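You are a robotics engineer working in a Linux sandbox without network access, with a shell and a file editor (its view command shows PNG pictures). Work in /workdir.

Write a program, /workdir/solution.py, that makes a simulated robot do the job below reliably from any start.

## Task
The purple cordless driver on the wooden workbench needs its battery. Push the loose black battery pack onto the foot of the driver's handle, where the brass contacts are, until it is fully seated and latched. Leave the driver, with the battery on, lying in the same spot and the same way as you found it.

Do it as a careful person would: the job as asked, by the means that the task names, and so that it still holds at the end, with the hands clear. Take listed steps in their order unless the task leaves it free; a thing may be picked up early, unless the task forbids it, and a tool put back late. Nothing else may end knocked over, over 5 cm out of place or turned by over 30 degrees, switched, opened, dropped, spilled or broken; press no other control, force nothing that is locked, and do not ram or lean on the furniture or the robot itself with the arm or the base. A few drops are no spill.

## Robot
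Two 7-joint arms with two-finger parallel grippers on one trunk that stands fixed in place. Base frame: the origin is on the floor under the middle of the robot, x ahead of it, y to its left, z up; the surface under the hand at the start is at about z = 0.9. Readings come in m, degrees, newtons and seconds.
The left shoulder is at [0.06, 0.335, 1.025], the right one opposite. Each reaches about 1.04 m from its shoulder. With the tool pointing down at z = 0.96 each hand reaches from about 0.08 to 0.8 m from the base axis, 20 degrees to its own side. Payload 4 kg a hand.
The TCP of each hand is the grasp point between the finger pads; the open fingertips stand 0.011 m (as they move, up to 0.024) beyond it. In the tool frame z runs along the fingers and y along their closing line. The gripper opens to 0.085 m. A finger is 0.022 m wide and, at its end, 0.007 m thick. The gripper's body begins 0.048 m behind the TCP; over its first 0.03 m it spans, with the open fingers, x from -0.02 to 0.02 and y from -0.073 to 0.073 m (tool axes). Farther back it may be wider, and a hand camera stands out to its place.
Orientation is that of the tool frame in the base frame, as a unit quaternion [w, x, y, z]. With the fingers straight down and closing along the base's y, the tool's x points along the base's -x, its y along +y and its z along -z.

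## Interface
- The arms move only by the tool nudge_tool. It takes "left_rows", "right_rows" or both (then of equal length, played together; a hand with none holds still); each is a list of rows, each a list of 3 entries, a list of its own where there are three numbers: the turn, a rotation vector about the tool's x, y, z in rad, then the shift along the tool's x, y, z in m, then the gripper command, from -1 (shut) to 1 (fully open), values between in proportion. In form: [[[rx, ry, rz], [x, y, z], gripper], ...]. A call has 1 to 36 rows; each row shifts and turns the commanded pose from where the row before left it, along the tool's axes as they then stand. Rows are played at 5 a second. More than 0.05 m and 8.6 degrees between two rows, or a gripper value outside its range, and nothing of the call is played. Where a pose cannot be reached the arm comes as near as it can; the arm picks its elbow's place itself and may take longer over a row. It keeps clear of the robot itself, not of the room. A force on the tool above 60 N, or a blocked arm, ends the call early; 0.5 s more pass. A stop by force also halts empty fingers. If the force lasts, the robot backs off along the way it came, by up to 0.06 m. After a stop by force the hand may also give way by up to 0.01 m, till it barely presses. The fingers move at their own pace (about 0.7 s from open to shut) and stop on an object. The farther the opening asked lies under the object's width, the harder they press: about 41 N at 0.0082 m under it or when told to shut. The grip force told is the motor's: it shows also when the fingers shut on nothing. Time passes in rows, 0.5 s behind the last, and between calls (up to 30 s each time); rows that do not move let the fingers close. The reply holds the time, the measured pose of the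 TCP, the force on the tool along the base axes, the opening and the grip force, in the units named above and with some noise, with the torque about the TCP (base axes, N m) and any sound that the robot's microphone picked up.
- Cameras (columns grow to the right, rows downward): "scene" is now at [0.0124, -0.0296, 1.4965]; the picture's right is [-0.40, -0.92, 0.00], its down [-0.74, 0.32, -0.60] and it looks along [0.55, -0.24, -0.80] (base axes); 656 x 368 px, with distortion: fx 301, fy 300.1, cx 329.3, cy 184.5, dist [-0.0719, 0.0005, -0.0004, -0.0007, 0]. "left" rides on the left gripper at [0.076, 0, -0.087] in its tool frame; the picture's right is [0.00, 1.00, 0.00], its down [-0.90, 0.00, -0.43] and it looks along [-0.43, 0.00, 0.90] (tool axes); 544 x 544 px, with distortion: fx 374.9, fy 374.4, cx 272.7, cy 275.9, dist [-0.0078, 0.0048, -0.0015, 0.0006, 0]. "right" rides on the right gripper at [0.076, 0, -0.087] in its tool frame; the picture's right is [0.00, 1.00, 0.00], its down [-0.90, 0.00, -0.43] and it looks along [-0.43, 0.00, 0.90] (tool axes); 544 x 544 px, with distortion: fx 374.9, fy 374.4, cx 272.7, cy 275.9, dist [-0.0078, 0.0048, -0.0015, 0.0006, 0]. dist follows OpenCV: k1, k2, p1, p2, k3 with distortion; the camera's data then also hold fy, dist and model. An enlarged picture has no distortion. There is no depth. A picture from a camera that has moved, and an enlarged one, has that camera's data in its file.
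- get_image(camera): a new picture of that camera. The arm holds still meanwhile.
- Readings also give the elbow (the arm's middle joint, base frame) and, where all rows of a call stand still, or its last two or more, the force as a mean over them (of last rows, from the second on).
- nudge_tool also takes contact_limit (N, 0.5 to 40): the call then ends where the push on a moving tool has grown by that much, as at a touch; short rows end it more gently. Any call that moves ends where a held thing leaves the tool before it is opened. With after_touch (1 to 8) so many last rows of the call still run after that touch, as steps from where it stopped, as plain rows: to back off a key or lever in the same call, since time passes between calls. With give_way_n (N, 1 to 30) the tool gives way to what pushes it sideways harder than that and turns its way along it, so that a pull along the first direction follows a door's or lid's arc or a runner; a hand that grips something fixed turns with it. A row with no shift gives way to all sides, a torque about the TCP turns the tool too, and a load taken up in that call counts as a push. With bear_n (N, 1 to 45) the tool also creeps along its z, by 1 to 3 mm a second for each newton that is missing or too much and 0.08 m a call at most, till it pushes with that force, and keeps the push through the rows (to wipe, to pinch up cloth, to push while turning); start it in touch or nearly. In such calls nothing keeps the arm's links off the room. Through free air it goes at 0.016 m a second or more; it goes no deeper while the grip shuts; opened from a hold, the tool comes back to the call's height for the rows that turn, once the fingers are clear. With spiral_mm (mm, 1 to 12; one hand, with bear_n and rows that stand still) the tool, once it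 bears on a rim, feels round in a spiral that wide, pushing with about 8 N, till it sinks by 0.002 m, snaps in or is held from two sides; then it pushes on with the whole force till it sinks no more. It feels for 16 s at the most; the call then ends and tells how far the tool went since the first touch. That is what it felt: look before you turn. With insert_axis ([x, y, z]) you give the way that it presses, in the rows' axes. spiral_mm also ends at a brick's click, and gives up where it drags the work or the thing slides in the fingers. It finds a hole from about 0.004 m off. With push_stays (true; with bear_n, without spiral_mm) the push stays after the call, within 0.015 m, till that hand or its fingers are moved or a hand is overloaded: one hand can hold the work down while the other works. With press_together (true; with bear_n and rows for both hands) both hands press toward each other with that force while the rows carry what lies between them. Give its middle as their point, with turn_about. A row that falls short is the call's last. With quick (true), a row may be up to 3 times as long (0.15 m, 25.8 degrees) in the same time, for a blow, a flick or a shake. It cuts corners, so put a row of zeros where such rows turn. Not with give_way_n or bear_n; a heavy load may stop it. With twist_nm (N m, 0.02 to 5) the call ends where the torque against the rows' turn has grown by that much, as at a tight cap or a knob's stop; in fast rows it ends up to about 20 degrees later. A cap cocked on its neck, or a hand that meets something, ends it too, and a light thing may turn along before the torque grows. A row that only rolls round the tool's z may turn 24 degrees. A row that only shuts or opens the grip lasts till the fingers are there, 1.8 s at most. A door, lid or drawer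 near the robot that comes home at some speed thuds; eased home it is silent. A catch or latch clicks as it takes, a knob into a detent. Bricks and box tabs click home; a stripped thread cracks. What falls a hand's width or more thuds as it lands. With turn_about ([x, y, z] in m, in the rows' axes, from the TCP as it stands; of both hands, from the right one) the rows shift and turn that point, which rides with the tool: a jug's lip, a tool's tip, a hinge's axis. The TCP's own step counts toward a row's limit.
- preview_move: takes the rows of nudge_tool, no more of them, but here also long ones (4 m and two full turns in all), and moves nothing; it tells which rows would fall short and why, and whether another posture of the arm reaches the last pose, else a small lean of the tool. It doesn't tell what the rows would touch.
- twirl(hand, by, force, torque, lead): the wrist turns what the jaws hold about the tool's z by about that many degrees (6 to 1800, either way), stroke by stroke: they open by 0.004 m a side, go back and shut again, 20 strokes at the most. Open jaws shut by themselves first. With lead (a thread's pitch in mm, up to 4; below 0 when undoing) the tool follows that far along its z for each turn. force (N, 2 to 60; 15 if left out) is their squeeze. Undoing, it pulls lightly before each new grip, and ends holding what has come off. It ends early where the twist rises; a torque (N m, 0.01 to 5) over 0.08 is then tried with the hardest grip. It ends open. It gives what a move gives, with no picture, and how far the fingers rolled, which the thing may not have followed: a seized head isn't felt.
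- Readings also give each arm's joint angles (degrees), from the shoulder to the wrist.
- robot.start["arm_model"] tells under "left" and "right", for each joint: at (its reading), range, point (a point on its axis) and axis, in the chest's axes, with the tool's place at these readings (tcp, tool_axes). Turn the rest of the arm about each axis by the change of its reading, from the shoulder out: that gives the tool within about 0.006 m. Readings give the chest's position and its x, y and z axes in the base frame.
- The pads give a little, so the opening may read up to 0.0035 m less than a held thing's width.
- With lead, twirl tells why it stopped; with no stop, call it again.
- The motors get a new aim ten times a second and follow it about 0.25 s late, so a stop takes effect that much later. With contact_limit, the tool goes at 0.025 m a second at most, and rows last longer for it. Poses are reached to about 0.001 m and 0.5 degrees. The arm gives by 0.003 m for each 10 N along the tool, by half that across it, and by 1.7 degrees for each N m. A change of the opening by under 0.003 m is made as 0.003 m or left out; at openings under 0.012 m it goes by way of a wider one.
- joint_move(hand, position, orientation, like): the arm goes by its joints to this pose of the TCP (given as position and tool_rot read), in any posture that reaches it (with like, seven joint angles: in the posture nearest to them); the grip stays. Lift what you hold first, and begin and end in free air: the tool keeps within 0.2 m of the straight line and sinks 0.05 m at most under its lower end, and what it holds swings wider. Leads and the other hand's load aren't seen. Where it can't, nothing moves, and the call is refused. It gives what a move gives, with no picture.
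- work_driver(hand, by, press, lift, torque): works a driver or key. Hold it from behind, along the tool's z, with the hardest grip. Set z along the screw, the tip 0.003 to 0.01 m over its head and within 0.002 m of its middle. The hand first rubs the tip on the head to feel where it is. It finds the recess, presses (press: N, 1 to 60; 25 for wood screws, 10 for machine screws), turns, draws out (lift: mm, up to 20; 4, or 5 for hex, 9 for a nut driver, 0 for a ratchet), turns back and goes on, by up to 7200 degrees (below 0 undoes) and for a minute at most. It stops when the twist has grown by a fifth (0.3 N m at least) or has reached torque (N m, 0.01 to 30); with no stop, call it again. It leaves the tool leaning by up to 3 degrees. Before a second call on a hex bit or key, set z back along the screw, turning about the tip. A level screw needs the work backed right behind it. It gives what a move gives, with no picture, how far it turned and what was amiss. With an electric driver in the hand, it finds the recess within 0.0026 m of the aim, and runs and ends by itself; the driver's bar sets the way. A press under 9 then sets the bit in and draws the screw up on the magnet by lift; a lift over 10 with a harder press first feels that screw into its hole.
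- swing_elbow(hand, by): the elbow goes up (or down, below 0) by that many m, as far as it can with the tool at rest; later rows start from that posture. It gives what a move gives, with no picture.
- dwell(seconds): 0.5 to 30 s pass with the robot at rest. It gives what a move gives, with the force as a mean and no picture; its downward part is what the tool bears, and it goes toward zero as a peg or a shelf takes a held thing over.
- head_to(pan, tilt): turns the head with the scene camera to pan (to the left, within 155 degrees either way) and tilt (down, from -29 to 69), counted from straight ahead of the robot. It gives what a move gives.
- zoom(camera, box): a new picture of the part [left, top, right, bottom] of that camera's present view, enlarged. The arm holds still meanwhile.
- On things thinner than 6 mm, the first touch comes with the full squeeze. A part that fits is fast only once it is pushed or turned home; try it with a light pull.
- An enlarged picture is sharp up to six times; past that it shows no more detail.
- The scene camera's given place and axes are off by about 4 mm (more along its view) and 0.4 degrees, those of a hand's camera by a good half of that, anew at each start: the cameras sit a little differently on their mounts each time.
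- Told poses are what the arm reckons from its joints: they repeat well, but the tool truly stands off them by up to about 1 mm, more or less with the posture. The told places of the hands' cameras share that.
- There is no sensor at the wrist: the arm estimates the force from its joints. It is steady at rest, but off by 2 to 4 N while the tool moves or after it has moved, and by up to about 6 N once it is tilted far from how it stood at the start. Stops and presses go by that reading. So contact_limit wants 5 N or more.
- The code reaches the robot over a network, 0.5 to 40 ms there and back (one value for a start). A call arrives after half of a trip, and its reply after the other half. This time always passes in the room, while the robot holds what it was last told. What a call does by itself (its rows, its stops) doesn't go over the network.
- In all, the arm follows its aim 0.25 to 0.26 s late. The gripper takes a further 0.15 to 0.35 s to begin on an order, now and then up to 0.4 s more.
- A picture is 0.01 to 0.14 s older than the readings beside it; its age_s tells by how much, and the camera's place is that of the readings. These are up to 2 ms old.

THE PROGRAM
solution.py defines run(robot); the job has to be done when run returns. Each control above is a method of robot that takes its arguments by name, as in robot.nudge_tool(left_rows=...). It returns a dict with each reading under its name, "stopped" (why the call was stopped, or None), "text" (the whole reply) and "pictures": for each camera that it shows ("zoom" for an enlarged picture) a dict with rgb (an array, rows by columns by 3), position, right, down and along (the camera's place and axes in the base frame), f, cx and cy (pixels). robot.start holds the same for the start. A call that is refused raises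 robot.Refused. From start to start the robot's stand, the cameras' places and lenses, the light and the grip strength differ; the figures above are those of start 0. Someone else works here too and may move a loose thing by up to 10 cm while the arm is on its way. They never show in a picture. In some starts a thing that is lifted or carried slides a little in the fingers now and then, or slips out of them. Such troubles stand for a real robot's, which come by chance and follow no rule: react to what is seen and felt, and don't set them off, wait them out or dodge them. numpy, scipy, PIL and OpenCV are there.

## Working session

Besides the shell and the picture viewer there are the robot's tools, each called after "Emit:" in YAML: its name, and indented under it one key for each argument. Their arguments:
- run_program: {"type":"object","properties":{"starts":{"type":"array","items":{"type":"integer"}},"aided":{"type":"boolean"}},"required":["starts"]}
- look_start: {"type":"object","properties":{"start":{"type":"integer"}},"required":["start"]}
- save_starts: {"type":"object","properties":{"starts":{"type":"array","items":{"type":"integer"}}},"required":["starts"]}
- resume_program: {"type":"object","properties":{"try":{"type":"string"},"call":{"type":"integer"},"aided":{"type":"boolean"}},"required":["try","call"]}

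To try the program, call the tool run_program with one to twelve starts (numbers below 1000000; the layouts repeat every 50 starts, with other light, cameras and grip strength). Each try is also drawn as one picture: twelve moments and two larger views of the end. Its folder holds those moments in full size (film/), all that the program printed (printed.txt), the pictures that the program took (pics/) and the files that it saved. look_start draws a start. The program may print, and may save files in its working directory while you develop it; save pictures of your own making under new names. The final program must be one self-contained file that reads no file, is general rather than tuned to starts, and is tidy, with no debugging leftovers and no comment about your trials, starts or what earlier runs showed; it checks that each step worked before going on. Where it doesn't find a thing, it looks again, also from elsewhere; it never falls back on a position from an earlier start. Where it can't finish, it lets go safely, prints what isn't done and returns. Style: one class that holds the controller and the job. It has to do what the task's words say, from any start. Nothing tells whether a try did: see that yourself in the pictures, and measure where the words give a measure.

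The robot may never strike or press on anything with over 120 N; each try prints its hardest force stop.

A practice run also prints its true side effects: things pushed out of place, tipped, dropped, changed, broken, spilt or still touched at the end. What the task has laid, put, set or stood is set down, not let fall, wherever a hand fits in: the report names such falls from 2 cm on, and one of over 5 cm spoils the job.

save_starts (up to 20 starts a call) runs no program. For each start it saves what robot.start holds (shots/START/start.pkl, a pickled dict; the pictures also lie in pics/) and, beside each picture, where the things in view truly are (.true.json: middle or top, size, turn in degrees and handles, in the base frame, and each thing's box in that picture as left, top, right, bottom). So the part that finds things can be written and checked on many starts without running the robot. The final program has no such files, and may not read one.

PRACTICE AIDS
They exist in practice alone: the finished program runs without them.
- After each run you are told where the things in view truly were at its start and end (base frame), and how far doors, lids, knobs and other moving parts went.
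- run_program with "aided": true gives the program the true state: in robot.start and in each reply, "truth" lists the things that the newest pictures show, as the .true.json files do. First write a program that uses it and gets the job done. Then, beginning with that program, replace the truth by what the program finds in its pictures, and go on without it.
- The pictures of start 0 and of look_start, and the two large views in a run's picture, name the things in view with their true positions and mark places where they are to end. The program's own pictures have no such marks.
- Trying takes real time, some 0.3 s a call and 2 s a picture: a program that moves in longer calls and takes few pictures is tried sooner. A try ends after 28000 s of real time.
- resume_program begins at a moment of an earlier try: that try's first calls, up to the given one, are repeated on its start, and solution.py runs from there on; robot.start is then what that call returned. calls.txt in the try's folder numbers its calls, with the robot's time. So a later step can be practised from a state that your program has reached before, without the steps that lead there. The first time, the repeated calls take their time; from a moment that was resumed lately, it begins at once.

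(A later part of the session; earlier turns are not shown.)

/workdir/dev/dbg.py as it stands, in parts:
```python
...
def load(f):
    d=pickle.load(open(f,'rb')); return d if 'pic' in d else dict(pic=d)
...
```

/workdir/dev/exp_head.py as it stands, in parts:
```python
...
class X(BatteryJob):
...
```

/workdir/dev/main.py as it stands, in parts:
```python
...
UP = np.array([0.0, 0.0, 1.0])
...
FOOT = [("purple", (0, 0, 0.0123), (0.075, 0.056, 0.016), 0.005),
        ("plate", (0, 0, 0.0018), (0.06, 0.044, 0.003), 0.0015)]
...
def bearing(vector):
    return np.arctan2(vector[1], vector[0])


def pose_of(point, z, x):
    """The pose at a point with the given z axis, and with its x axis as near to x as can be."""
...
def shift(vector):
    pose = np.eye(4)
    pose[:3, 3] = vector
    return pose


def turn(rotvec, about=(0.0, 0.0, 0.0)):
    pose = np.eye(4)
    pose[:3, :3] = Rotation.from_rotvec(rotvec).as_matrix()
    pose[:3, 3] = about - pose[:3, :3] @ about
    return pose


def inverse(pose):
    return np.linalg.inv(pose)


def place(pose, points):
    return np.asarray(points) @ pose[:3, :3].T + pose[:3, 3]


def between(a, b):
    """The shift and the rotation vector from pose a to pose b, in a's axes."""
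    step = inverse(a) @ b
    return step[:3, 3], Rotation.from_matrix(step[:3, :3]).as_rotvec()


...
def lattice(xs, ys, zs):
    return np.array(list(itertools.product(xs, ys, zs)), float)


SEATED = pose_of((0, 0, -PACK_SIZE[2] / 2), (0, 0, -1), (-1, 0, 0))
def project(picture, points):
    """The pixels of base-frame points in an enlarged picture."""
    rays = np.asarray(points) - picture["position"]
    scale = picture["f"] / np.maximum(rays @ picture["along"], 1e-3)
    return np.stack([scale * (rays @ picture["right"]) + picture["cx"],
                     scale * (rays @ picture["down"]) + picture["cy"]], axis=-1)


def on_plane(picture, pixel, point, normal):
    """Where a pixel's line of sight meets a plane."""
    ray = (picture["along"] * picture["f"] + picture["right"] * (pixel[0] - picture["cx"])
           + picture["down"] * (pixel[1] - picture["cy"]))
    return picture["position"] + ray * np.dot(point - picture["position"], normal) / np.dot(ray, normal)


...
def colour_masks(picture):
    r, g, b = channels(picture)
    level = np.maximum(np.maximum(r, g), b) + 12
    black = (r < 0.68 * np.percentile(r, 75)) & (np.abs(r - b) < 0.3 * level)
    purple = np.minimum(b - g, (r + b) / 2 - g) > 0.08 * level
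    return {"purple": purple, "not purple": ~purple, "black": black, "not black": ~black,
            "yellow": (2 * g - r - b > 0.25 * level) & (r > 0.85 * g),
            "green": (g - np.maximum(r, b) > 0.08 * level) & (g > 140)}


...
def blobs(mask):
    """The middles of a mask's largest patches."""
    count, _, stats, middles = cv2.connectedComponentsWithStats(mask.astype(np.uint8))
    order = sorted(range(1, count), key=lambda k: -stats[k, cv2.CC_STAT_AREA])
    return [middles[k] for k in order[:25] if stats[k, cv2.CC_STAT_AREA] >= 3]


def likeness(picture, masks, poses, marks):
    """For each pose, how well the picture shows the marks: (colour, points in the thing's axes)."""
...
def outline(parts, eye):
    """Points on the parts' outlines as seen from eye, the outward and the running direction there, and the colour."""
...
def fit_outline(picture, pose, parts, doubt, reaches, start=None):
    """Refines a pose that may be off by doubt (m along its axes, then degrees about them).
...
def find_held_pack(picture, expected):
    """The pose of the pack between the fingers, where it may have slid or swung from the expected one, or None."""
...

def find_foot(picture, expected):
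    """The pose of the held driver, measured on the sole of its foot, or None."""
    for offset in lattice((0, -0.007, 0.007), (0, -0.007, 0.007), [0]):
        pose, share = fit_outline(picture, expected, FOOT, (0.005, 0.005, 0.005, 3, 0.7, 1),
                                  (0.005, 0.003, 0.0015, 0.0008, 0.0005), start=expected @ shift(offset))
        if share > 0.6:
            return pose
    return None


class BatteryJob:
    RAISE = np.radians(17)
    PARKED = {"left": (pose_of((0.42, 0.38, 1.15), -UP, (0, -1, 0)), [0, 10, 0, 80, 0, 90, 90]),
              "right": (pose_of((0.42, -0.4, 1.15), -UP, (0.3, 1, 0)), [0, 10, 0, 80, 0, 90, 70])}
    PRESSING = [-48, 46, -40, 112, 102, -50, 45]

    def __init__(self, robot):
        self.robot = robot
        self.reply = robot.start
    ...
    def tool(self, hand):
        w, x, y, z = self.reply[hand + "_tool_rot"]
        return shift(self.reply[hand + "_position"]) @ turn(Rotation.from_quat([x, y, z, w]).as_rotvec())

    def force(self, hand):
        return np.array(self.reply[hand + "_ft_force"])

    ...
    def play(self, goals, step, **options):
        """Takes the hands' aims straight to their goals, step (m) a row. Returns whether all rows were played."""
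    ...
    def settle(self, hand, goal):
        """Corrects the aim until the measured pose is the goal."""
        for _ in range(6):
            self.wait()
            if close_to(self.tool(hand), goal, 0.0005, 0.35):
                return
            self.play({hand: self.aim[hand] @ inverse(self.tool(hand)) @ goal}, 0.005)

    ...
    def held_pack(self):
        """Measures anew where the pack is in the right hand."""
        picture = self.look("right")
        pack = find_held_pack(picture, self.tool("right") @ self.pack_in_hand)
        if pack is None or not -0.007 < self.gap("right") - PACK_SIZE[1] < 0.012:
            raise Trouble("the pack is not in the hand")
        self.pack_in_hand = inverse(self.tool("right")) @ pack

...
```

```bash
cd /workdir; for s in 8 12; do echo == $s; grep -v "zoom" runs/017_start$s/log.txt | sed -n '/^#22/,$p' | grep -v "^  File\|^    ~\|^    self\|^    _run\|^    Batt" | cut -c1-160 | awk 'NR<=4 || NR>=16' | head -52; done; grep -h "^#23" runs/017_start6/log.txt | cut -c1-120
```

```text
== 8
#22 29.6 r [0.7979, 0.0231, 1.0045] g60.1 F[0, 0, -4] q[15, 48, -8, 58, -23, 35, 41]  
#23 33.5 r [0.4584, -0.2305, 1.0218] g60.1 F[1, 1, -4] q[-61, 5, -49, 128, -62, 39, 104]  
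      fit 0.90 [ 1.2 -0.2  0. ] [-0.4  0.1  0.2]
    find_held_pack (array([ 0.4707, -0.2188,  1.0132]), 45.5)
#36 53.2 l [0.62, -0.0855, 0.9493] g39.9 F[-1, 0, -5] q[36, 52, 0, 44, -1, 75, 10]  
#37 56.8 l [0.6204, -0.0863, 0.9487] g39.9 F[-3, -1, -6] q[43, 55, 13, 37, -4, 82, -42]  
#40 62.4 r [0.5387, -0.2595, 1.0166] g60.1 F[1, 0, -4] q[-76, 77, -88, 125, 24, 6, 135]  
#41 63.3 r [0.5367, -0.2391, 0.9762] g60.1 F[1, 0, -4] q[-73, 80, -81, 128, 27, -2, 136]  
      fit 0.74 [0.9 0.2 0.3] [ 0.9  0.7 -0.4]
    find_held_pack (array([ 0.5435, -0.2219,  0.9741]), 94.7)
    SLID [-0.   0.1  0.3] [ 0.9  0.7 -0.4]
      fit 0.01 [0. 0. 0.] [ 0. -0. -0.]
      fit 0.74 [ 3.2 -1.9 -4.4] [ 2.1 -2.5 -0.3]
    find_foot (array([ 0.5636, -0.1045,  0.9666]), -82.0)
#46 67.2 r [0.5227, -0.1263, 0.9779] g60.1 F[0, -1, -4] q[-55, 75, -75, 134, 23, -24, 139]  
      fit 0.74 [ 1.5 -0.3 -0.6] [-0.4 -0.6  0. ]
    find_held_pack (array([ 0.5293, -0.1084,  0.9759]), 98.7)
    SLID [ 0.1  0.1 -0.6] [-0.4 -0.6  0. ]
#49 69.2 r [0.534, -0.1248, 0.9753] g60.1 F[1, -1, -4] q[-54, 75, -74, 133, 23, -24, 139]  
#51 70.9 r [0.5338, -0.1251, 0.9756] g60.1 F[0, 0, -4] q[-54, 74, -74, 133, 22, -24, 138]  
#53 72.6 r [0.534, -0.1267, 0.9747] g60.1 F[0, 0, -5] q[-54, 75, -74, 133, 23, -24, 138]  
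#55 74.4 r [0.5346, -0.1255, 0.9751] g60.1 F[1, 0, -4] q[-54, 76, -75, 133, 24, -24, 138]  
#57 76.1 r [0.5341, -0.1249, 0.9756] g60.1 F[1, 1, -4] q[-53, 75, -74, 133, 23, -24, 138]  
#59 77.8 r [0.5343, -0.1251, 0.9758] g60.1 F[0, 2, -3] q[-54, 75, -74, 133, 23, -24, 138]  
#61 79.5 r [0.5339, -0.1268, 0.9749] g60.1 F[1, -1, -3] q[-54, 75, -74, 133, 23, -24, 139]  
#62 80.2 l [0.6214, -0.0853, 0.9488] g39.9 F[0, -1, -6] q r [0.5359, -0.1257, 0.9742] g60.1 F[-2, -2, -2] q  
#63 80.9 l [0.6217, -0.0849, 0.9488] g39.9 F[4, -1, -8] q r [0.5364, -0.1252, 0.9739] g60.1 F[-5, -2, -1] q  
#64 81.6 l [0.6223, -0.0837, 0.9492] g39.9 F[5, -3, -10] q r [0.5374, -0.1245, 0.9741] g60.1 F[-7, -2, -1] q  
#65 82.4 l [0.6227, -0.0832, 0.9492] g39.9 F[8, -3, -10] q r [0.5388, -0.1241, 0.9733] g60.1 F[-11, -1, 1] q  
#66 83.1 l [0.6228, -0.082, 0.9492] g39.9 F[11, -1, -9] q r [0.5402, -0.123, 0.973] g60.1 F[-14, -2, 1] q  
#67 83.8 l [0.6235, -0.0812, 0.9491] g39.9 F[12, -1, -9] q r [0.541, -0.1227, 0.973] g60.1 F[-15, -4, 1] q  
#68 84.5 l [0.6245, -0.0797, 0.9492] g39.9 F[15, 0, -11] q r [0.5423, -0.1215, 0.9726] g60.1 F[-18, -4, 4] q  
#69 85.2 l [0.6248, -0.0789, 0.9491] g39.9 F[17, 2, -12] q r [0.5428, -0.1211, 0.9725] g60.1 F[-20, -5, 5] q  
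#70 85.9 l [0.6254, -0.0779, 0.9488] g39.9 F[20, 1, -12] q r [0.5438, -0.1198, 0.972] g60.1 F[-23, -5, 5] q  
#71 86.6 l [0.6258, -0.0775, 0.9486] g39.9 F[21, 1, -12] q r [0.5443, -0.1192, 0.9718] g60.1 F[-25, -6, 6] q  
#72 87.3 l [0.6264, -0.0758, 0.9488] g39.9 F[25, 1, -12] q r [0.5453, -0.1181, 0.9714] g60.1 F[-28, -6, 8] q  
#73 88.1 l [0.6275, -0.0749, 0.9485] g39.9 F[27, 3, -12] q r [0.5463, -0.1172, 0.9714] g60.1 F[-31, -6, 8] q  
#74 88.8 l [0.6278, -0.0738, 0.9483] g39.9 F[29, 2, -14] q r [0.5469, -0.1163, 0.9709] g60.1 F[-32, -7, 10] q  
#75 89.5 l [0.628, -0.0728, 0.9485] g39.9 F[32, 4, -15] q r [0.5475, -0.1155, 0.9706] g60.1 F[-35, -8, 11] q  
#76 90.2 l [0.6289, -0.072, 0.9481] g39.9 F[34, 5, -15] q r [0.5484, -0.115, 0.9705] g60.1 F[-38, -8, 11] q  
#77 90.9 l [0.6292, -0.0709, 0.9475] g39.9 F[37, 5, -16] q r [0.5488, -0.1141, 0.9697] g60.1 F[-40, -9, 14] q  
#78 91.6 l [0.6294, -0.0703, 0.9471] g39.9 F[38, 5, -17] q r [0.5493, -0.1134, 0.9689] g60.1 F[-40, -9, 15] q  
#79 92.3 l [0.6298, -0.0696, 0.947] g39.9 F[40, 6, -18] q r [0.55, -0.1124, 0.9683] g60.1 F[-41, -10, 16] q  
#80 93.0 l [0.6295, -0.0689, 0.9468] g39.9 F[41, 6, -17] q r [0.5516, -0.1115, 0.9673] g60.1 F[-41, -10, 17] q  
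#81 93.8 l [0.6281, -0.068, 0.9467] g39.9 F[40, 8, -16] q r [0.5533, -0.1105, 0.9662] g60.1 F[-41, -10, 16] q  
#82 94.5 l [0.6276, -0.0677, 0.9465] g39.9 F[42, 6, -18] q r [0.5546, -0.1099, 0.9656] g60.1 F[-42, -11, 16] q  
#83 95.2 l [0.6264, -0.068, 0.9469] g39.9 F[41, 8, -18] q r [0.558, -0.1097, 0.9644] g60.1 F[-40, -9, 16] q  
#84 95.9 l [0.6263, -0.0678, 0.9467] g39.9 F[42, 8, -18] q r [0.5592, -0.1092, 0.9639] g60.1 F[-40, -10, 17] q  
#85 96.6 l [0.6252, -0.0674, 0.9473] g39.9 F[42, 9, -18] q r [0.5608, -0.1088, 0.963] g60.1 F[-43, -11, 16] q  
#86 97.4 l [0.6255, -0.0667, 0.947] g39.9 F[44, 9, -19] q r [0.5615, -0.1079, 0.9624] g60.1 F[-46, -13, 19] q  
#87 98.1 l [0.6259, -0.0657, 0.9466] g39.9 F[45, 8, -21] q r [0.5618, -0.1074, 0.9618] g60.4 F[-47, -13, 20] q  
#88 98.8 l [0.6258, -0.0647, 0.9461] g40.3 F[45, 8, -18] q r [0.562, -0.1065, 0.9607] g60.4 F[-49, -14, 22] q  
== 12
#22 33.7 r [0.8713, 0.0224, 0.999] g61.5 F[1, -1, -5] q[16, 62, -5, 28, -20, 51, 35]  
#23 38.4 r [0.5297, -0.2247, 1.0155] g61.5 F[2, 1, -2] q[-46, 16, -45, 118, -50, 29, 90]  
      fit 0.82 [1.  0.1 0.3] [-0.   0.2  0. ]
    find_held_pack (array([ 0.5432, -0.2116,  1.0098]), 45.4)
#36 58.2 l [0.6674, -0.0727, 0.9443] g39.9 F[0, 1, -9] q[34, 60, 4, 26, -5, 84, 13]  
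#37 62.1 l [0.6554, -0.0632, 0.9445] g39.9 F[0, 0, -7] q[40, 60, 15, 29, -6, 86, -42]  
#39 71.8 r [0.5888, -0.2441, 1.0103] g61.2 F[2, -2, -3] q[-52, 45, -40, 116, 96, -49, 50]  
#40 72.8 r [0.5852, -0.2229, 0.9705] g61.2 F[2, -2, -2] q[-49, 51, -40, 119, 89, -46, 62]  
      fit 0.69 [ 1.1 -0.4 -0.4] [-0.4  0.4 -0.1]
    find_held_pack (array([ 0.5885, -0.2037,  0.9694]), 98.6)
    SLID [-0.2 -0.1 -0.4] [-0.4  0.4 -0.1]
      fit 0.08 [0. 0. 0.] [-0.  0.  0.]
      fit 0.72 [ 1.9 -0.4  0. ] [ 6.4 -3.2  0.3]
    find_foot (array([ 0.6029, -0.0813,  0.9588]), -77.8)
#45 76.8 r [0.5663, -0.1066, 0.9665] g61.2 F[2, -2, -2] q[-36, 56, -42, 125, 66, -49, 89]  
      fit 0.75 [ 2.4 -0.2  0.1] [ 0.2 -0.5 -0.1]
    find_held_pack (array([ 0.5683, -0.0882,  0.9662]), 102.5)
    SLID [ 0.5 -0.2  0.1] [ 0.2 -0.5 -0.1]
#48 78.8 r [0.5779, -0.105, 0.9647] g61.2 F[1, 0, -2] q[-35, 57, -42, 123, 66, -48, 89]  
#50 80.6 r [0.5772, -0.1052, 0.9635] g61.2 F[0, 4, -1] q[-35, 58, -42, 123, 66, -49, 89]  
#52 82.3 r [0.5775, -0.1054, 0.9634] g61.2 F[1, 3, -2] q[-35, 58, -42, 123, 66, -49, 89]  
#54 84.1 r [0.5776, -0.1061, 0.9637] g61.2 F[0, 5, -2] q[-35, 57, -42, 123, 66, -48, 88]  
#56 85.8 l [0.6571, -0.0635, 0.9444] g39.9 F[4, -4, -9] q r [0.5796, -0.1052, 0.9631] g61.2 F[-3, 4, -1] q  
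#57 86.5 l [0.6572, -0.0623, 0.9437] g39.9 F[7, -3, -10] q r [0.5814, -0.1044, 0.9631] g61.2 F[-6, 3, 0] q  
#58 87.2 l [0.6578, -0.0614, 0.9439] g39.9 F[9, -2, -11] q r [0.5823, -0.1035, 0.9631] g61.2 F[-7, 2, 2] q  
#59 88.0 l [0.6587, -0.0606, 0.9432] g39.9 F[12, -1, -10] q r [0.5836, -0.1029, 0.9624] g61.2 F[-10, 1, 1] q  
#60 88.7 l [0.6594, -0.0595, 0.9432] g39.9 F[14, -2, -11] q r [0.5844, -0.102, 0.9623] g61.2 F[-13, 0, 2] q  
#61 89.4 l [0.6599, -0.0577, 0.9434] g39.9 F[16, -1, -13] q r [0.5853, -0.1006, 0.9623] g61.2 F[-17, -2, 3] q  
#62 90.1 l [0.661, -0.0574, 0.9432] g39.9 F[17, 0, -12] q r [0.5869, -0.1004, 0.9623] g61.2 F[-19, -2, 4] q  
#63 90.9 l [0.6614, -0.0561, 0.9433] g39.9 F[21, 0, -14] q r [0.5882, -0.0995, 0.9617] g61.2 F[-22, -3, 6] q  ['heard: snap']
#64 92.2 l [0.6564, -0.0651, 0.9441] g39.9 F[0, -2, -11] q r [0.5819, -0.1064, 0.9633] g61.2 F[2, 4, 0] q  
PRESS True force [20.0, 23.7]
#65 93.7 r [0.583, -0.1068, 0.9647] g73.6 F[1, -2, 5] q[-35, 56, -42, 123, 64, -48, 89]  
#66 95.5 r [0.533, -0.1842, 0.9745] g74.0 F[4, 0, 3] q[-49, 54, -40, 128, 81, -51, 81]  
#67 96.8 r [0.5057, -0.2251, 1.0807] g74.0 F[2, -2, 0] q[-62, 34, -46, 127, 95, -57, 54]  
#68 100.5 l [0.6674, -0.0729, 0.9426] g39.9 F[-2, 2, -10] q[33, 59, 2, 30, -4, 81, 13]  
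#69 103.0 l [0.6855, -0.0833, 0.9264] g39.9 F[-2, 1, 0] q[30, 49, -1, 60, -7, 46, 18]  
#70 104.8 l [0.685, -0.0834, 0.9271] g65.6 F[1, 2, 1] q[31, 49, -1, 59, -7, 46, 18]  
#71 106.7 l [0.6413, -0.0392, 1.0477] g65.6 F[0, 1, -1] q[28, 35, -2, 63, -6, 56, 18]  
#23 35.8 r [0.5318, -0.1623, 1.0151] g60.0 F[-1, 0, -2] q[-51, 25, -67, 122, -36, 10, 73]  
```

```bash
cd /workdir; cat >> dev/exp_head.py <<'E'
    def eyes(s):
        s.lenses = {h: s.robot.get_image(camera=h)["pictures"][h] for h in s.PARKED}
        s.mounts = {hand: inverse(s.tool(hand)) @ pose_of(lens["position"], lens["along"], lens["right"]) for hand, lens in s.lenses.items()}
    def push_to(s, axis, force):
        rest = dict(s.aim); f0 = s.force("right"); first = None
        for depth in np.arange(0.004, 0.075, 0.004):
            if not s.play({"right": shift(depth * axis) @ rest["right"], "left": shift(-0.4 * (depth - 0.003) * axis) @ rest["left"]}, 0.005): break
            push = np.dot(f0 - s.force("right"), axis)
            if first is None and push > 6: first = inverse(s.tool("left")) @ s.tool("right")
            snapped = "snap" in s.reply["text"]
            if snapped or push > force: break
        last = inverse(s.tool("left")) @ s.tool("right")
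        s.play(rest if not snapped else {"right": shift(0.003 * axis) @ rest["right"], "left": rest["left"]}, 0.006)
        return snapped, push, first, last
E
cat > dev/scan.py <<'E'
def run(robot):
    j = X(robot); j.eyes()
    lam = np.radians(50)
    j.pack_in_hand = inverse(pose_of((-0.018, 0, 0.009), (np.sin(lam), 0, -np.cos(lam)), UP)); j.held_pack()
    P = j.tool("right") @ j.pack_in_hand; D = P @ inverse(SEATED); axis = D[:3, 2]
    rel0 = inverse(j.tool("left")) @ D
    def rel(T):
        o, r = between(rel0, T @ j.pack_in_hand @ inverse(SEATED)); return np.r_[o * 1000, np.degrees(r)].round(1)
    for series in SERIES:
        for v in series:
            v = np.array(v, float); back = 0.04 * np.abs(np.radians(v[3:5])).sum()
            goal = j.tool("left") @ rel0 @ shift(v[:3] / 1000 - [0, 0, back]) @ turn(np.radians(v[3:])) @ SEATED @ inverse(j.pack_in_hand)
            j.play({"right": j.aim["right"] @ inverse(j.tool("right")) @ goal}, 0.005); j.settle("right", goal)
            at = rel(inverse(j.tool("left")) @ j.tool("right"))
            snapped, push, first, last = j.push_to(axis, FORCE)
            print(v.tolist(), "poised", at, "end", rel(last), "%.0f N" % push, "SNAP" if snapped else "")
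            if snapped: return
E
cat > dev/e1.py <<'E'
FORCE = 30
SERIES = [[(x, 0, 0, 0, 0, 0) for x in (5, 4, 3, 2.3, 1.6, 1, 0.3)]]
E
cat dev/main.py dev/exp_head.py dev/e1.py dev/scan.py > solution.py
```

```text
(no output)
```

Emit:
resume_program:
  try: "runs/017_start12"
  call: 55

```text
start 12: the program ran to its end; ended at 179 s after 111 calls; force stops 0; side effects: driver was pushed out of place; driver is still touched; battery is still touched; picture: runs/018_start12/film.png
truly, at the start (base frame, m): cordless driver middle [0.663, -0.15, 0.928], turned -135.0 degrees; weathered deck board middle [0.41, -0.438, 0.911], turned -137.0 degrees; paint brush middle [0.53, -0.474, 0.908], turned 49.0 degrees; driver trigger middle [0.697, -0.13, 0.928], slid to -0.0 (shut 0.0, open 0.007)
truly, at the end (base frame, m): cordless driver middle [0.698, -0.126, 0.942], turned -80.0 degrees; battery pack middle [0.575, -0.085, 0.965], turned 108.0 degrees; driver trigger middle [0.7, -0.086, 0.94], slid to -0.0 (shut 0.0, open 0.007); paint brush middle [0.53, -0.474, 0.908], turned 49.0 degrees; weathered deck board middle [0.41, -0.438, 0.911], turned -137.0 degrees; ultrasonic bath timer knob middle [1.027, -0.198, 0.932], turned to 0.0 degrees (shut 0.0, open 270.0); heat gun switch middle [0.795, -0.457, 0.981], turned to -0.0 degrees (shut 0.0, open 56.0); heat gun cord middle [0.913, -0.397, 0.91]; heat gun middle [0.842, -0.485, 0.935], turned 35.0 degrees
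truly, parts that move: driver trigger slides from 0 (shut) to 7 (open) mm: -0 at the start, -0 to -0 on the way, -0 at the end; print key slides from 0 (shut) to 4 (open) mm: -0 at the start, -0 to -0 on the way, -0 at the end; word dial turns from 0 (shut) to 140 (open) degrees: 0 at the start, 0 to 0 on the way, 0 at the end; heat gun switch turns from 0 (shut) to 56 (open) degrees: -0 at the start, -0 to -0 on the way, -0 at the end; direction switch turns from 0 (shut) to 56 (open) degrees: 0 at the start, 0 to 0.1 on the way, 0.1 at the end; ultrasonic bath timer knob turns from 0 (shut) to 270 (open) degrees: 0 at the start, 0 to 0 on the way, 0 at the end
[5.0, 0.0, 0.0, 0.0, 0.0, 0.0] poised [ 0.9 -0.8  0.8 -0.   0.4  0.2] end [ 6.4 -1.4  6.9 -1.1  3.5  0.3] 33 N 
[4.0, 0.0, 0.0, 0.0, 0.0, 0.0] poised [ 3.7 -0.3  0.5  0.   0.2 -0.1] end [ 4.5 -0.4  6.7 -2.2  2.6  0. ] 33 N 
[3.0, 0.0, 0.0, 0.0, 0.0, 0.0] poised [ 3.1 -0.9 -0.2 -0.  -0.3  0. ] end [ 3.1 -0.   6.8 -2.4  2.6  0. ] 33 N 
[2.3, 0.0, 0.0, 0.0, 0.0, 0.0] poised [ 2.   0.  -0.2 -0.1  0.2  0.2] end [ 2.1  0.1  6.7 -2.3  2.8 -0.1] 34 N 
[1.6, 0.0, 0.0, 0.0, 0.0, 0.0] poised [ 1.4  0.1  0.2 -0.2  0.   0.1] end [ 1.8  0.2  6.6 -2.4  2.8 -0.1] 34 N 
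[1.0, 0.0, 0.0, 0.0, 0.0, 0.0] poised [ 0.7  0.   0.5 -0.1  0.   0.1] end [ 1.5 -0.3  6.3 -2.6  2.9  0. ] 34 N 
[0.3, 0.0, 0.0, 0.0, 0.0, 0.0] poised [-0.   0.1  0.  -0.1  0.1  0. ] end [ 0.1  0.7  6.6 -2.6  2.9 -0.1] 35 N
```

```bash
cd /workdir; cat > dev/e1.py <<'E'
FORCE = 30
SERIES = [[(-x, 0, 0, 0, 0, 0) for x in (5, 4, 3, 2.3, 1.6, 1, 0.3)]]
E
cat dev/main.py dev/exp_head.py dev/e1.py dev/scan.py > solution.py
```

```text
(no output)
```

Emit:
resume_program:
  try: "runs/017_start12"
  call: 55

```text
start 12: the program ran to its end; ended at 178 s after 110 calls; force stops 0; side effects: driver was pushed out of place; driver is still touched; battery is still touched; picture: runs/019_start12/film.png
truly, at the start (base frame, m): cordless driver middle [0.663, -0.15, 0.928], turned -135.0 degrees; weathered deck board middle [0.41, -0.438, 0.911], turned -137.0 degrees; paint brush middle [0.53, -0.474, 0.908], turned 49.0 degrees; driver trigger middle [0.697, -0.13, 0.928], slid to -0.0 (shut 0.0, open 0.007)
truly, at the end (base frame, m): cordless driver middle [0.697, -0.127, 0.942], turned -80.0 degrees; battery pack middle [0.58, -0.087, 0.966], turned 103.0 degrees; driver trigger middle [0.7, -0.088, 0.94], slid to -0.0 (shut 0.0, open 0.007); paint brush middle [0.53, -0.474, 0.908], turned 49.0 degrees; weathered deck board middle [0.41, -0.438, 0.911], turned -137.0 degrees; ultrasonic bath timer knob middle [1.027, -0.198, 0.932], turned to 0.0 degrees (shut 0.0, open 270.0); heat gun switch middle [0.795, -0.457, 0.981], turned to -0.0 degrees (shut 0.0, open 56.0); heat gun cord middle [0.913, -0.397, 0.91]; heat gun middle [0.842, -0.485, 0.935], turned 35.0 degrees
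truly, parts that move: driver trigger slides from 0 (shut) to 7 (open) mm: -0 at the start, -0 to -0 on the way, -0 at the end; ultrasonic bath timer knob turns from 0 (shut) to 270 (open) degrees: 0 at the start, 0 to 0 on the way, 0 at the end; heat gun switch turns from 0 (shut) to 56 (open) degrees: -0 at the start, -0 to -0 on the way, -0 at the end
[-5.0, 0.0, 0.0, 0.0, 0.0, 0.0] poised [-3.4  1.2 -0.7 -0.1 -0.3 -0. ] end [-2.3 -0.2  4.2 -1.9  2.1 -0.2] 32 N 
[-4.0, 0.0, 0.0, 0.0, 0.0, 0.0] poised [-4.1 -0.2 -0.4  0.2  0.   0. ] end [-3.4 -0.4  4.8 -2.2  2.4  0.2] 31 N 
[-3.0, 0.0, 0.0, 0.0, 0.0, 0.0] poised [-3.1 -0.5 -0.3  0.2  0.   0. ] end [-3.6 -0.6  5.3 -2.6  2.3  0.2] 34 N 
[-2.3, 0.0, 0.0, 0.0, 0.0, 0.0] poised [-2.8  0.7  0.4  0.4 -0.4  0.1] end [-1.9  0.2  5.  -2.6  2.4  0.1] 33 N 
[-1.6, 0.0, 0.0, 0.0, 0.0, 0.0] poised [-1.8 -0.3 -0.3 -0.   0.1 -0.1] end [-2.3 -0.3  5.4 -2.4  2.6  0.2] 32 N 
[-1.0, 0.0, 0.0, 0.0, 0.0, 0.0] poised [-1.2 -0.2  0.   0.2 -0.  -0. ] end [-1.3 -0.8  5.5 -2.6  2.6  0.1] 34 N 
[-0.3, 0.0, 0.0, 0.0, 0.0, 0.0] poised [-0.1 -0.3  0.1 -0.1  0.1  0. ] end [ 0.2 -0.7  5.3 -2.4  2.7  0.2] 34 N
```

```bash
cd /workdir; cat > dev/e1.py <<'E'
FORCE = 30
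SERIES = [[(0, x, 0, 0, 0, 0) for x in (5, 4, 3, 2.3, 1.6, 1, 0.3)]]
E
cat dev/main.py dev/exp_head.py dev/e1.py dev/scan.py > solution.py
```

```text
(no output)
```

Emit:
resume_program:
  try: "runs/017_start12"
  call: 55

```text
start 12: the program ran to its end; ended at 181 s after 113 calls; force stops 0; side effects: driver was pushed out of place; driver is still touched; battery is still touched; picture: runs/020_start12/film.png
truly, at the start (base frame, m): cordless driver middle [0.663, -0.15, 0.928], turned -135.0 degrees; weathered deck board middle [0.41, -0.438, 0.911], turned -137.0 degrees; paint brush middle [0.53, -0.474, 0.908], turned 49.0 degrees; driver trigger middle [0.697, -0.13, 0.928], slid to -0.0 (shut 0.0, open 0.007)
truly, at the end (base frame, m): cordless driver middle [0.698, -0.127, 0.943], turned -80.0 degrees; battery pack middle [0.581, -0.086, 0.964], turned 102.0 degrees; driver trigger middle [0.701, -0.087, 0.941], slid to -0.0 (shut 0.0, open 0.007); paint brush middle [0.53, -0.474, 0.908], turned 49.0 degrees; weathered deck board middle [0.41, -0.438, 0.911], turned -137.0 degrees; ultrasonic bath timer knob middle [1.027, -0.198, 0.932], turned to 0.0 degrees (shut 0.0, open 270.0); heat gun switch middle [0.795, -0.457, 0.981], turned to -0.0 degrees (shut 0.0, open 56.0); heat gun cord middle [0.913, -0.397, 0.91]; heat gun middle [0.842, -0.485, 0.935], turned 35.0 degrees
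truly, parts that move: driver trigger slides from 0 (shut) to 7 (open) mm: -0 at the start, -0 to -0 on the way, -0 at the end; ultrasonic bath timer knob turns from 0 (shut) to 270 (open) degrees: 0 at the start, 0 to 0 on the way, 0 at the end; heat gun switch turns from 0 (shut) to 56 (open) degrees: -0 at the start, -0 to -0 on the way, -0 at the end
[0.0, 5.0, 0.0, 0.0, 0.0, 0.0] poised [ 2.   6.  -0.8  0.  -0.7  0.1] end [ 0.7  1.9  4.2 -2.4  1.7  0.2] 33 N 
[0.0, 4.0, 0.0, 0.0, 0.0, 0.0] poised [-0.8  4.  -0.5  0.2 -0.   0.1] end [-0.1  3.7  4.8 -2.7  2.5 -0.2] 32 N 
[0.0, 3.0, 0.0, 0.0, 0.0, 0.0] poised [-0.5  2.7 -0.3  0.  -0.1  0. ] end [-0.5  3.5  4.5 -2.9  2.4  0.1] 30 N 
[0.0, 2.3, 0.0, 0.0, 0.0, 0.0] poised [-0.1  2.3 -0.3 -0.1  0.  -0.1] end [-0.5  2.8  4.8 -3.   2.5  0. ] 30 N 
[0.0, 1.6, 0.0, 0.0, 0.0, 0.0] poised [-0.6  1.7  0.8  0.   0.2 -0.6] end [ 0.3  1.2  5.2 -3.1  2.6 -0.6] 30 N 
[0.0, 1.0, 0.0, 0.0, 0.0, 0.0] poised [ 0.3  1.6 -1.   0.1 -0.4 -0.3] end [ 1.3  1.4  5.  -3.3  2.5  0. ] 31 N 
[0.0, 0.3, 0.0, 0.0, 0.0, 0.0] poised [ 0.  -0.1  0.2  0.1  0.2 -0.1] end [-0.3  0.1  5.2 -3.1  2.6  0. ] 31 N
```

```bash
cd /workdir; cat > dev/e1.py <<'E'
FORCE = 30
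SERIES = [[(0, -x, 0, 0, 0, 0) for x in (5, 4, 3, 2.3, 1.6, 1, 0.3)]]
E
cat dev/main.py dev/exp_head.py dev/e1.py dev/scan.py > solution.py
```

```text
(no output)
```

Emit:
resume_program:
  try: "runs/017_start12"
  call: 55

```text
start 12: the program ran to its end; ended at 115 s after 37 calls; force stops 0; side effects: driver was pushed out of place; driver is still touched; battery is still touched; picture: runs/021_start12/film.png
truly, at the start (base frame, m): cordless driver middle [0.663, -0.15, 0.928], turned -135.0 degrees; weathered deck board middle [0.41, -0.438, 0.911], turned -137.0 degrees; paint brush middle [0.53, -0.474, 0.908], turned 49.0 degrees; driver trigger middle [0.697, -0.13, 0.928], slid to -0.0 (shut 0.0, open 0.007)
truly, at the end (base frame, m): cordless driver middle [0.699, -0.125, 0.942], turned -80.0 degrees; battery pack middle [0.586, -0.085, 0.967], turned 101.0 degrees; driver trigger middle [0.701, -0.085, 0.94], slid to -0.0 (shut 0.0, open 0.007); paint brush middle [0.53, -0.474, 0.908], turned 49.0 degrees; weathered deck board middle [0.41, -0.438, 0.911], turned -137.0 degrees; ultrasonic bath timer knob middle [1.027, -0.198, 0.932], turned to 0.0 degrees (shut 0.0, open 270.0); heat gun switch middle [0.795, -0.457, 0.981], turned to -0.0 degrees (shut 0.0, open 56.0); heat gun cord middle [0.913, -0.397, 0.91]; heat gun middle [0.842, -0.485, 0.935], turned 35.0 degrees
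truly, parts that move: driver trigger slides from 0 (shut) to 7 (open) mm: -0 at the start, -0 to -0 on the way, -0 at the end; ultrasonic bath timer knob turns from 0 (shut) to 270 (open) degrees: 0 at the start, 0 to 0 on the way, 0 at the end; heat gun switch turns from 0 (shut) to 56 (open) degrees: -0 at the start, -0 to -0 on the way, -0 at the end
[0.0, -5.0, 0.0, 0.0, 0.0, 0.0] poised [ 2.  -2.4 -0.3 -0.  -0.6  0.3] end [ 1.7 -3.8  3.  -2.4  0.7  0.6] 32 N 
[0.0, -4.0, 0.0, 0.0, 0.0, 0.0] poised [-0.4 -3.6  0.3 -0.2 -0.   0. ] end [ 2.2 -4.3  4.  -3.   2.1  0. ] 23 N SNAP
```

```bash
cd /workdir; cat > dev/ov.py <<'E'
import sys,pickle,glob,re; sys.path.insert(0,'dev')
import numpy as np, cv2, main as M
from scipy.spatial.transform import Rotation
np.set_printoptions(precision=4,suppress=True,linewidth=170)
def tool(last,h):
    w,x,y,z=last[h+'_tool_rot']; return M.shift(last[h+'_position'])@M.turn(Rotation.from_quat([x,y,z,w]).as_rotvec())
def draw(pic,pose,parts,k=2,im=None,col=(0,0,255)):
    if im is None: im=cv2.resize(pic['rgb'][...,::-1].copy(),None,fx=k,fy=k,interpolation=cv2.INTER_CUBIC)
    pts=M.outline(parts,M.place(M.inverse(pose),pic['position']))[0]
    for p in M.project(pic,M.place(pose,pts)): cv2.circle(im,(int(round((p[0]+.5)*k*8-4)),int(round((p[1]+.5)*k*8-4))),10,col,-1,cv2.LINE_AA,3)
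    return im
def foot_call(run):
    lines=open(run+'/log.txt').read().split('\n'); n=None
    for l in lines:
        m=re.match(r'  #(\d+) zoom',l)
        if m: n=int(m.group(1))
        if 'find_foot' in l: return n
lean=np.radians(27); GR=M.pose_of((-0.008,-0.003,0.057),(0,np.cos(lean),np.sin(lean)),(0,0,1))
if __name__=='__main__':
    ims=[]
    for run in sys.argv[1:]:
        d=pickle.load(open('%s/z%03d.pkl'%(run,foot_call(run)),'rb')); pic=d['pic']
        exp=tool(d['last'],'left')@M.inverse(GR)
        a=M.find_foot(pic,exp)
        b,sh=M.fit_outline(pic,a,M.FOOT,(0.005,0.005,0.005,6,5,3),(0.002,0.001,0.0005,0.0005))
        o,r=M.between(a,b); print(run,a[:3,3],'refit',o*1000,np.degrees(r),sh, [(t['name'],t['centre'],t['yaw'],t['tilt']) for t in d['truth'] if 'driver' in t['name']])
        ims.append(draw(pic,a,M.FOOT,1.4))
    cv2.imwrite('pics/a.png',np.hstack(ims))
E
python dev/ov.py runs/017_start12 runs/017_start8
```

```text
Traceback (most recent call last):
  File "/workdir/dev/ov.py", line 26, in <module>
    o,r=M.between(a,b); print(run,a[:3,3],'refit',o*1000,np.degrees(r),sh, [(t['name'],t['centre'],t['yaw'],t['tilt']) for t in d['truth'] if 'driver' in t['name']])
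                                                                                                   ~^^^^^^^
KeyError: 'yaw'
```

View /workdir/pics/a.png

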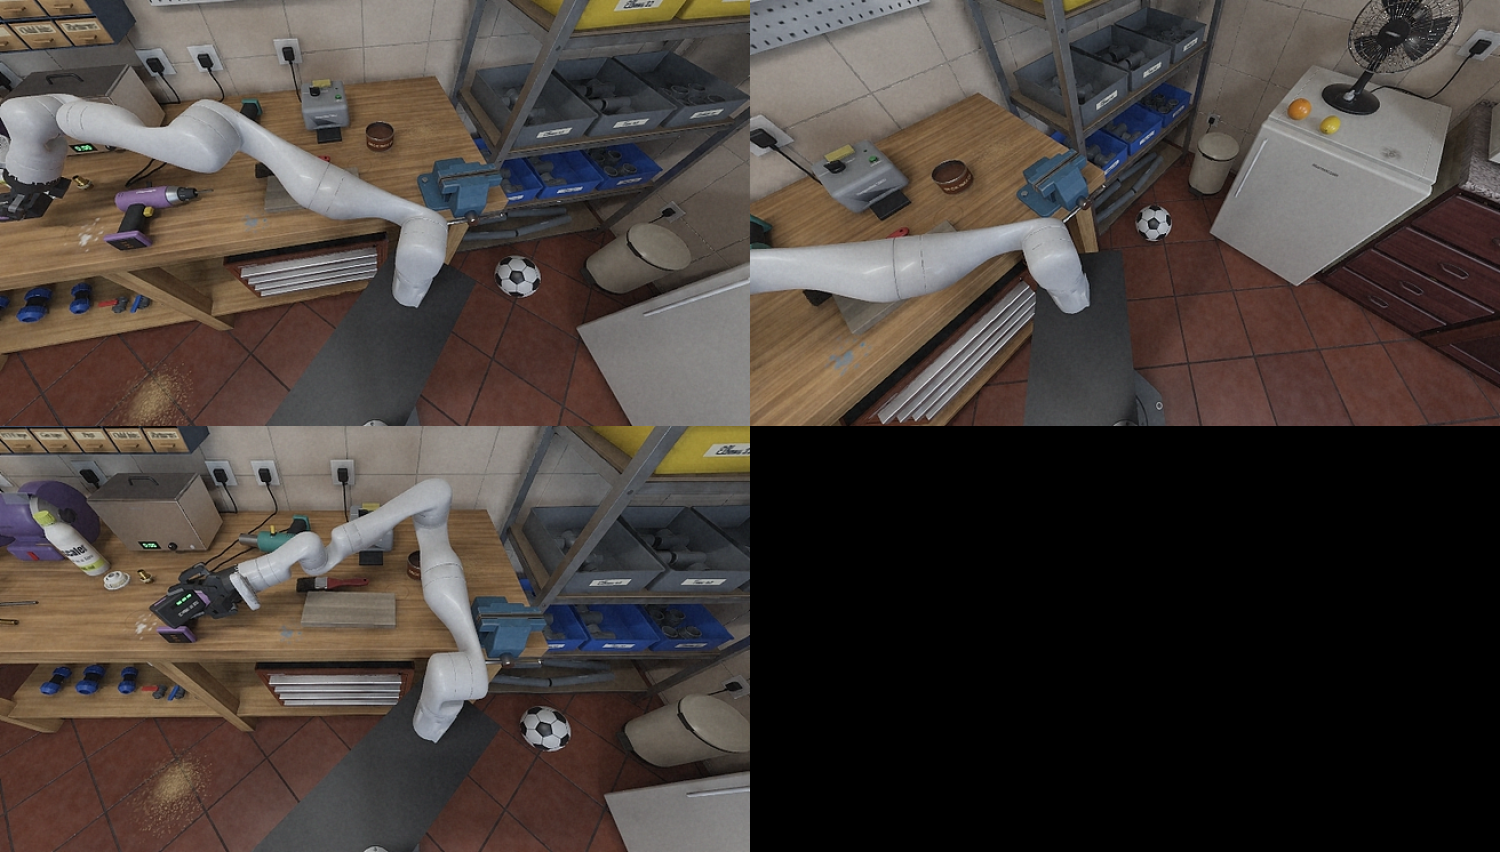

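```bash
cd /workdir; sed -i "s/if 'driver' in t\['name'\]/if 'cordless' in t['name']/" dev/ov.py; python dev/ov.py runs/017_start12 runs/017_start8
```

```text
runs/017_start12 [ 0.6027 -0.0791  0.9588] refit [-0.0019  0.001   0.0025] [ 0.0081 -0.0024  0.0015] 0.8832116788321168 [('cordless driver', [0.695, -0.126, 0.941], -81.0, 79)]
runs/017_start8 [ 0.5636 -0.1045  0.9666] refit [-0.0045  0.0003  0.0177] [ 0.0054 -0.0258  0.0019] 0.7408759124087592 [('cordless driver', [0.656, -0.15, 0.942], -85.0, 75)]
```

View /workdir/pics/a.png

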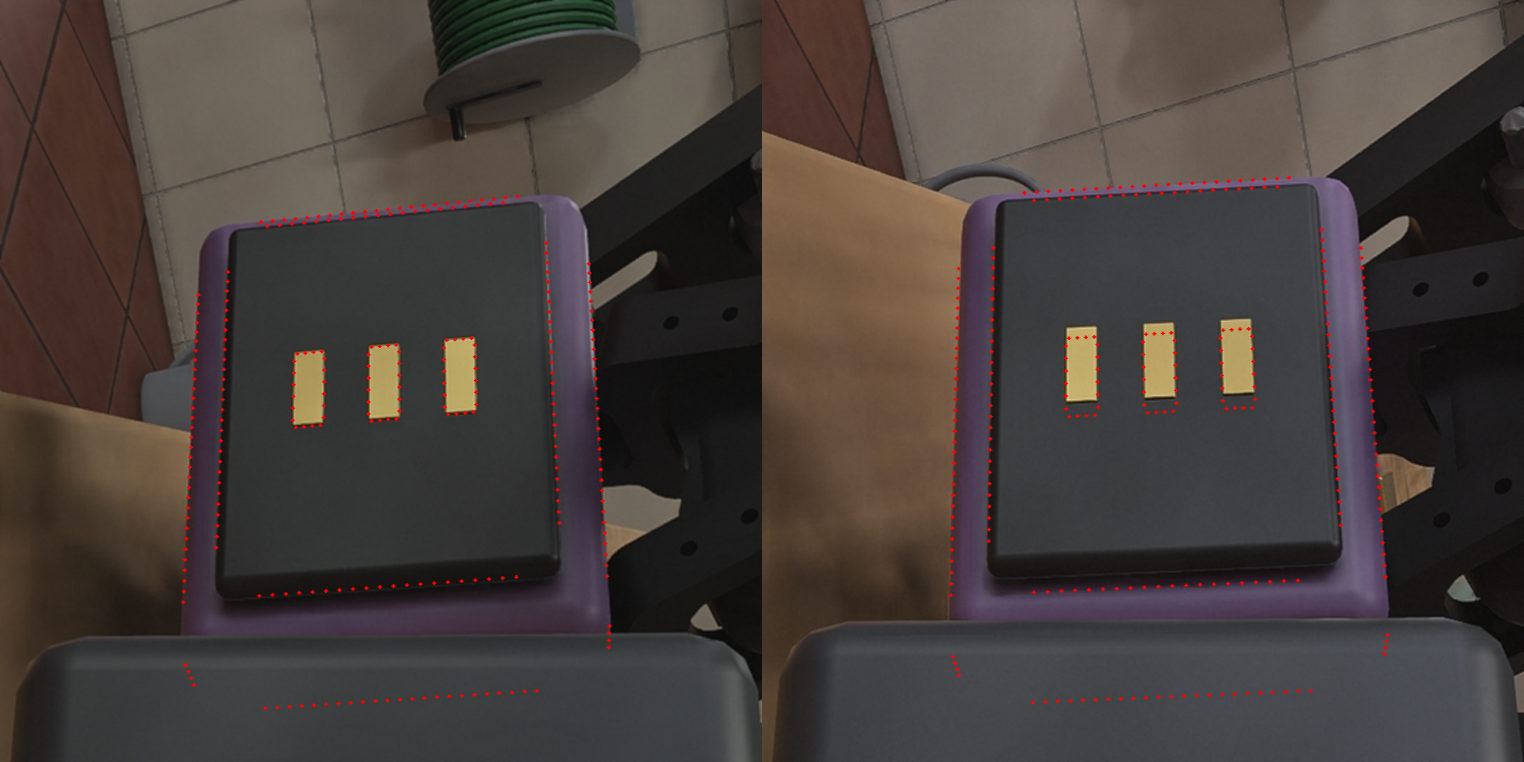

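```bash
cd /workdir; python - <<'E'
s=open('dev/main.py').read()
old=s[s.index("def find_foot(picture, expected):"):s.index("class BatteryJob:")]
new='''def find_foot(picture, expected):
    """The pose of the held driver, measured on the sole of its foot, or None."""
    masks = colour_masks(picture)
    sole = expected[:3, 3]
    guesses = np.array([shift(on_plane(picture, pixel, sole, expected[:3, 2]) - sole) @ expected
                        for pixel in blobs(masks["brass"])])
    if not len(guesses):
        return None
    marks = [("brass", lattice((-0.004, 0, 0.004), (-0.01, 0, 0.01), [0])),
             ("not brass", lattice((-0.004, 0, 0.004), (-0.016, -0.005, 0.005, 0.016), [0]))]
    guess = guesses[np.argmax(likeness(picture, masks, guesses, marks))]
    pose, share = fit_outline(picture, guess, FOOT, (0.005, 0.005, 0.005, 5, 3, 2), (0.002, 0.0015, 0.0008, 0.0005))
    return pose if share > 0.6 else None


'''
s=s.replace(old,new)
s=s.replace('''    return {"purple": purple, "not purple": ~purple, "black": black, "not black": ~black,
''','''    brass = (2 * g - r - b > 0.1 * level) & (r - b > 0.2 * level)
    return {"purple": purple, "not purple": ~purple, "black": black, "not black": ~black,
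            "brass": brass, "not brass": ~brass,
''')
open('dev/main.py','w').write(s)
E
cat > dev/ov2.py <<'E'
import sys; sys.path.insert(0,'dev')
from ov import *
ims=[]
fit=M.fit_outline; last={}
def f(*a,**k):
    r=fit(*a,**k); last['s']=r[1]; return r
M.fit_outline=f
for run in sorted(glob.glob('runs/01[2347]_start*')):
    n=foot_call(run)
    if not n: continue
    d=pickle.load(open('%s/z%03d.pkl'%(run,n),'rb')); pic=d['pic']
    line=[l for l in open(run+'/log.txt') if 'find_foot' in l][0]; on=np.array(eval(line[line.index('['):line.index(']')+1]))
    T=tool(d['last'],'left'); 
    if run<'runs/014': exp=M.pose_of(T[:3,3]+[-0.033,0.045,0.012],(0.686,-0.686,-0.242),(-1,-1,0))
    else: exp=T@M.inverse(GR)
    a=M.find_foot(pic,exp)
    tr=[(t['yaw'],t['tilt']) for t in d['truth'] if 'cordless' in t['name']]
    if a is None: print(run,'None',last); continue
    print(run,'%.2f'%last['s'],'online off',((on-a[:3,3])@a[:3,:3]*1000).round(1),'yaw %.1f roll %.1f pitch %.1f'%(np.degrees(M.bearing(a[:3,0])),90+np.degrees(np.arcsin(a[2,2])),np.degrees(np.arcsin(a[2,0]))),tr)
    if run in('runs/017_start12','runs/013_start10'):
        d=pickle.load(open('%s/z%03d.pkl'%(run,n+4),'rb')); pic=d['pic']; lam=np.radians(48)
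        p=M.find_held_pack(pic,tool(d['last'],'right')@M.inverse(M.pose_of((-0.018,0,0.009),(np.sin(lam),0,-np.cos(lam)),M.UP)))
        ims.append(draw(pic,p,M.PACK,1.4))
cv2.imwrite('pics/a.png',np.hstack(ims))
E
python dev/ov2.py
```

```text
runs/012_start1 0.85 online off [ 0.  0. -0.] yaw -134.0 roll 75.1 pitch -0.1 [(-135.0, 75)]
runs/013_start10 None {'s': np.float64(0.12173913043478261)}
runs/013_start11 None {'s': np.float64(0.10948905109489052)}
runs/013_start2 None {'s': np.float64(0.32116788321167883)}
runs/013_start4 0.82 online off [ 0. -0. -0.] yaw -134.8 roll 76.5 pitch -0.3 [(-135.0, 76)]
runs/013_start5 0.84 online off [ 0. -0. -0.] yaw -135.0 roll 76.4 pitch -0.0 [(-135.0, 76)]
runs/013_start6 0.81 online off [-2.3 -0.   0.1] yaw -134.5 roll 76.8 pitch -0.1 [(-135.0, 77)]
runs/013_start7 0.81 online off [-0. -0. -0.] yaw -134.6 roll 77.6 pitch -0.3 [(-135.0, 77)]
runs/013_start9 0.85 online off [ 0. -0.  0.] yaw -134.6 roll 76.8 pitch -0.1 [(-135.0, 77)]
runs/014_start10 0.91 online off [-0.  -0.1  0. ] yaw -78.9 roll 75.0 pitch -0.4 [(-79.0, 75)]
runs/014_start3 0.91 online off [-0. -0.  0.] yaw -84.1 roll 75.7 pitch -0.2 [(-84.0, 75)]
runs/017_start12 0.88 online off [ 2.2 -0.  -0.2] yaw -80.4 roll 79.4 pitch -0.3 [(-81.0, 79)]Traceback (most recent call last):
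  File "/workdir/dev/ov2.py", line 21, in <module>
    d=pickle.load(open('%s/z%03d.pkl'%(run,n+4),'rb')); pic=d['pic']; lam=np.radians(48)
                  ~~~~^^^^^^^^^^^^^^^^^^^^^^^^^^^^^^^
FileNotFoundError: [Errno 2] No such file or directory: 'runs/017_start12/z048.pkl'
```

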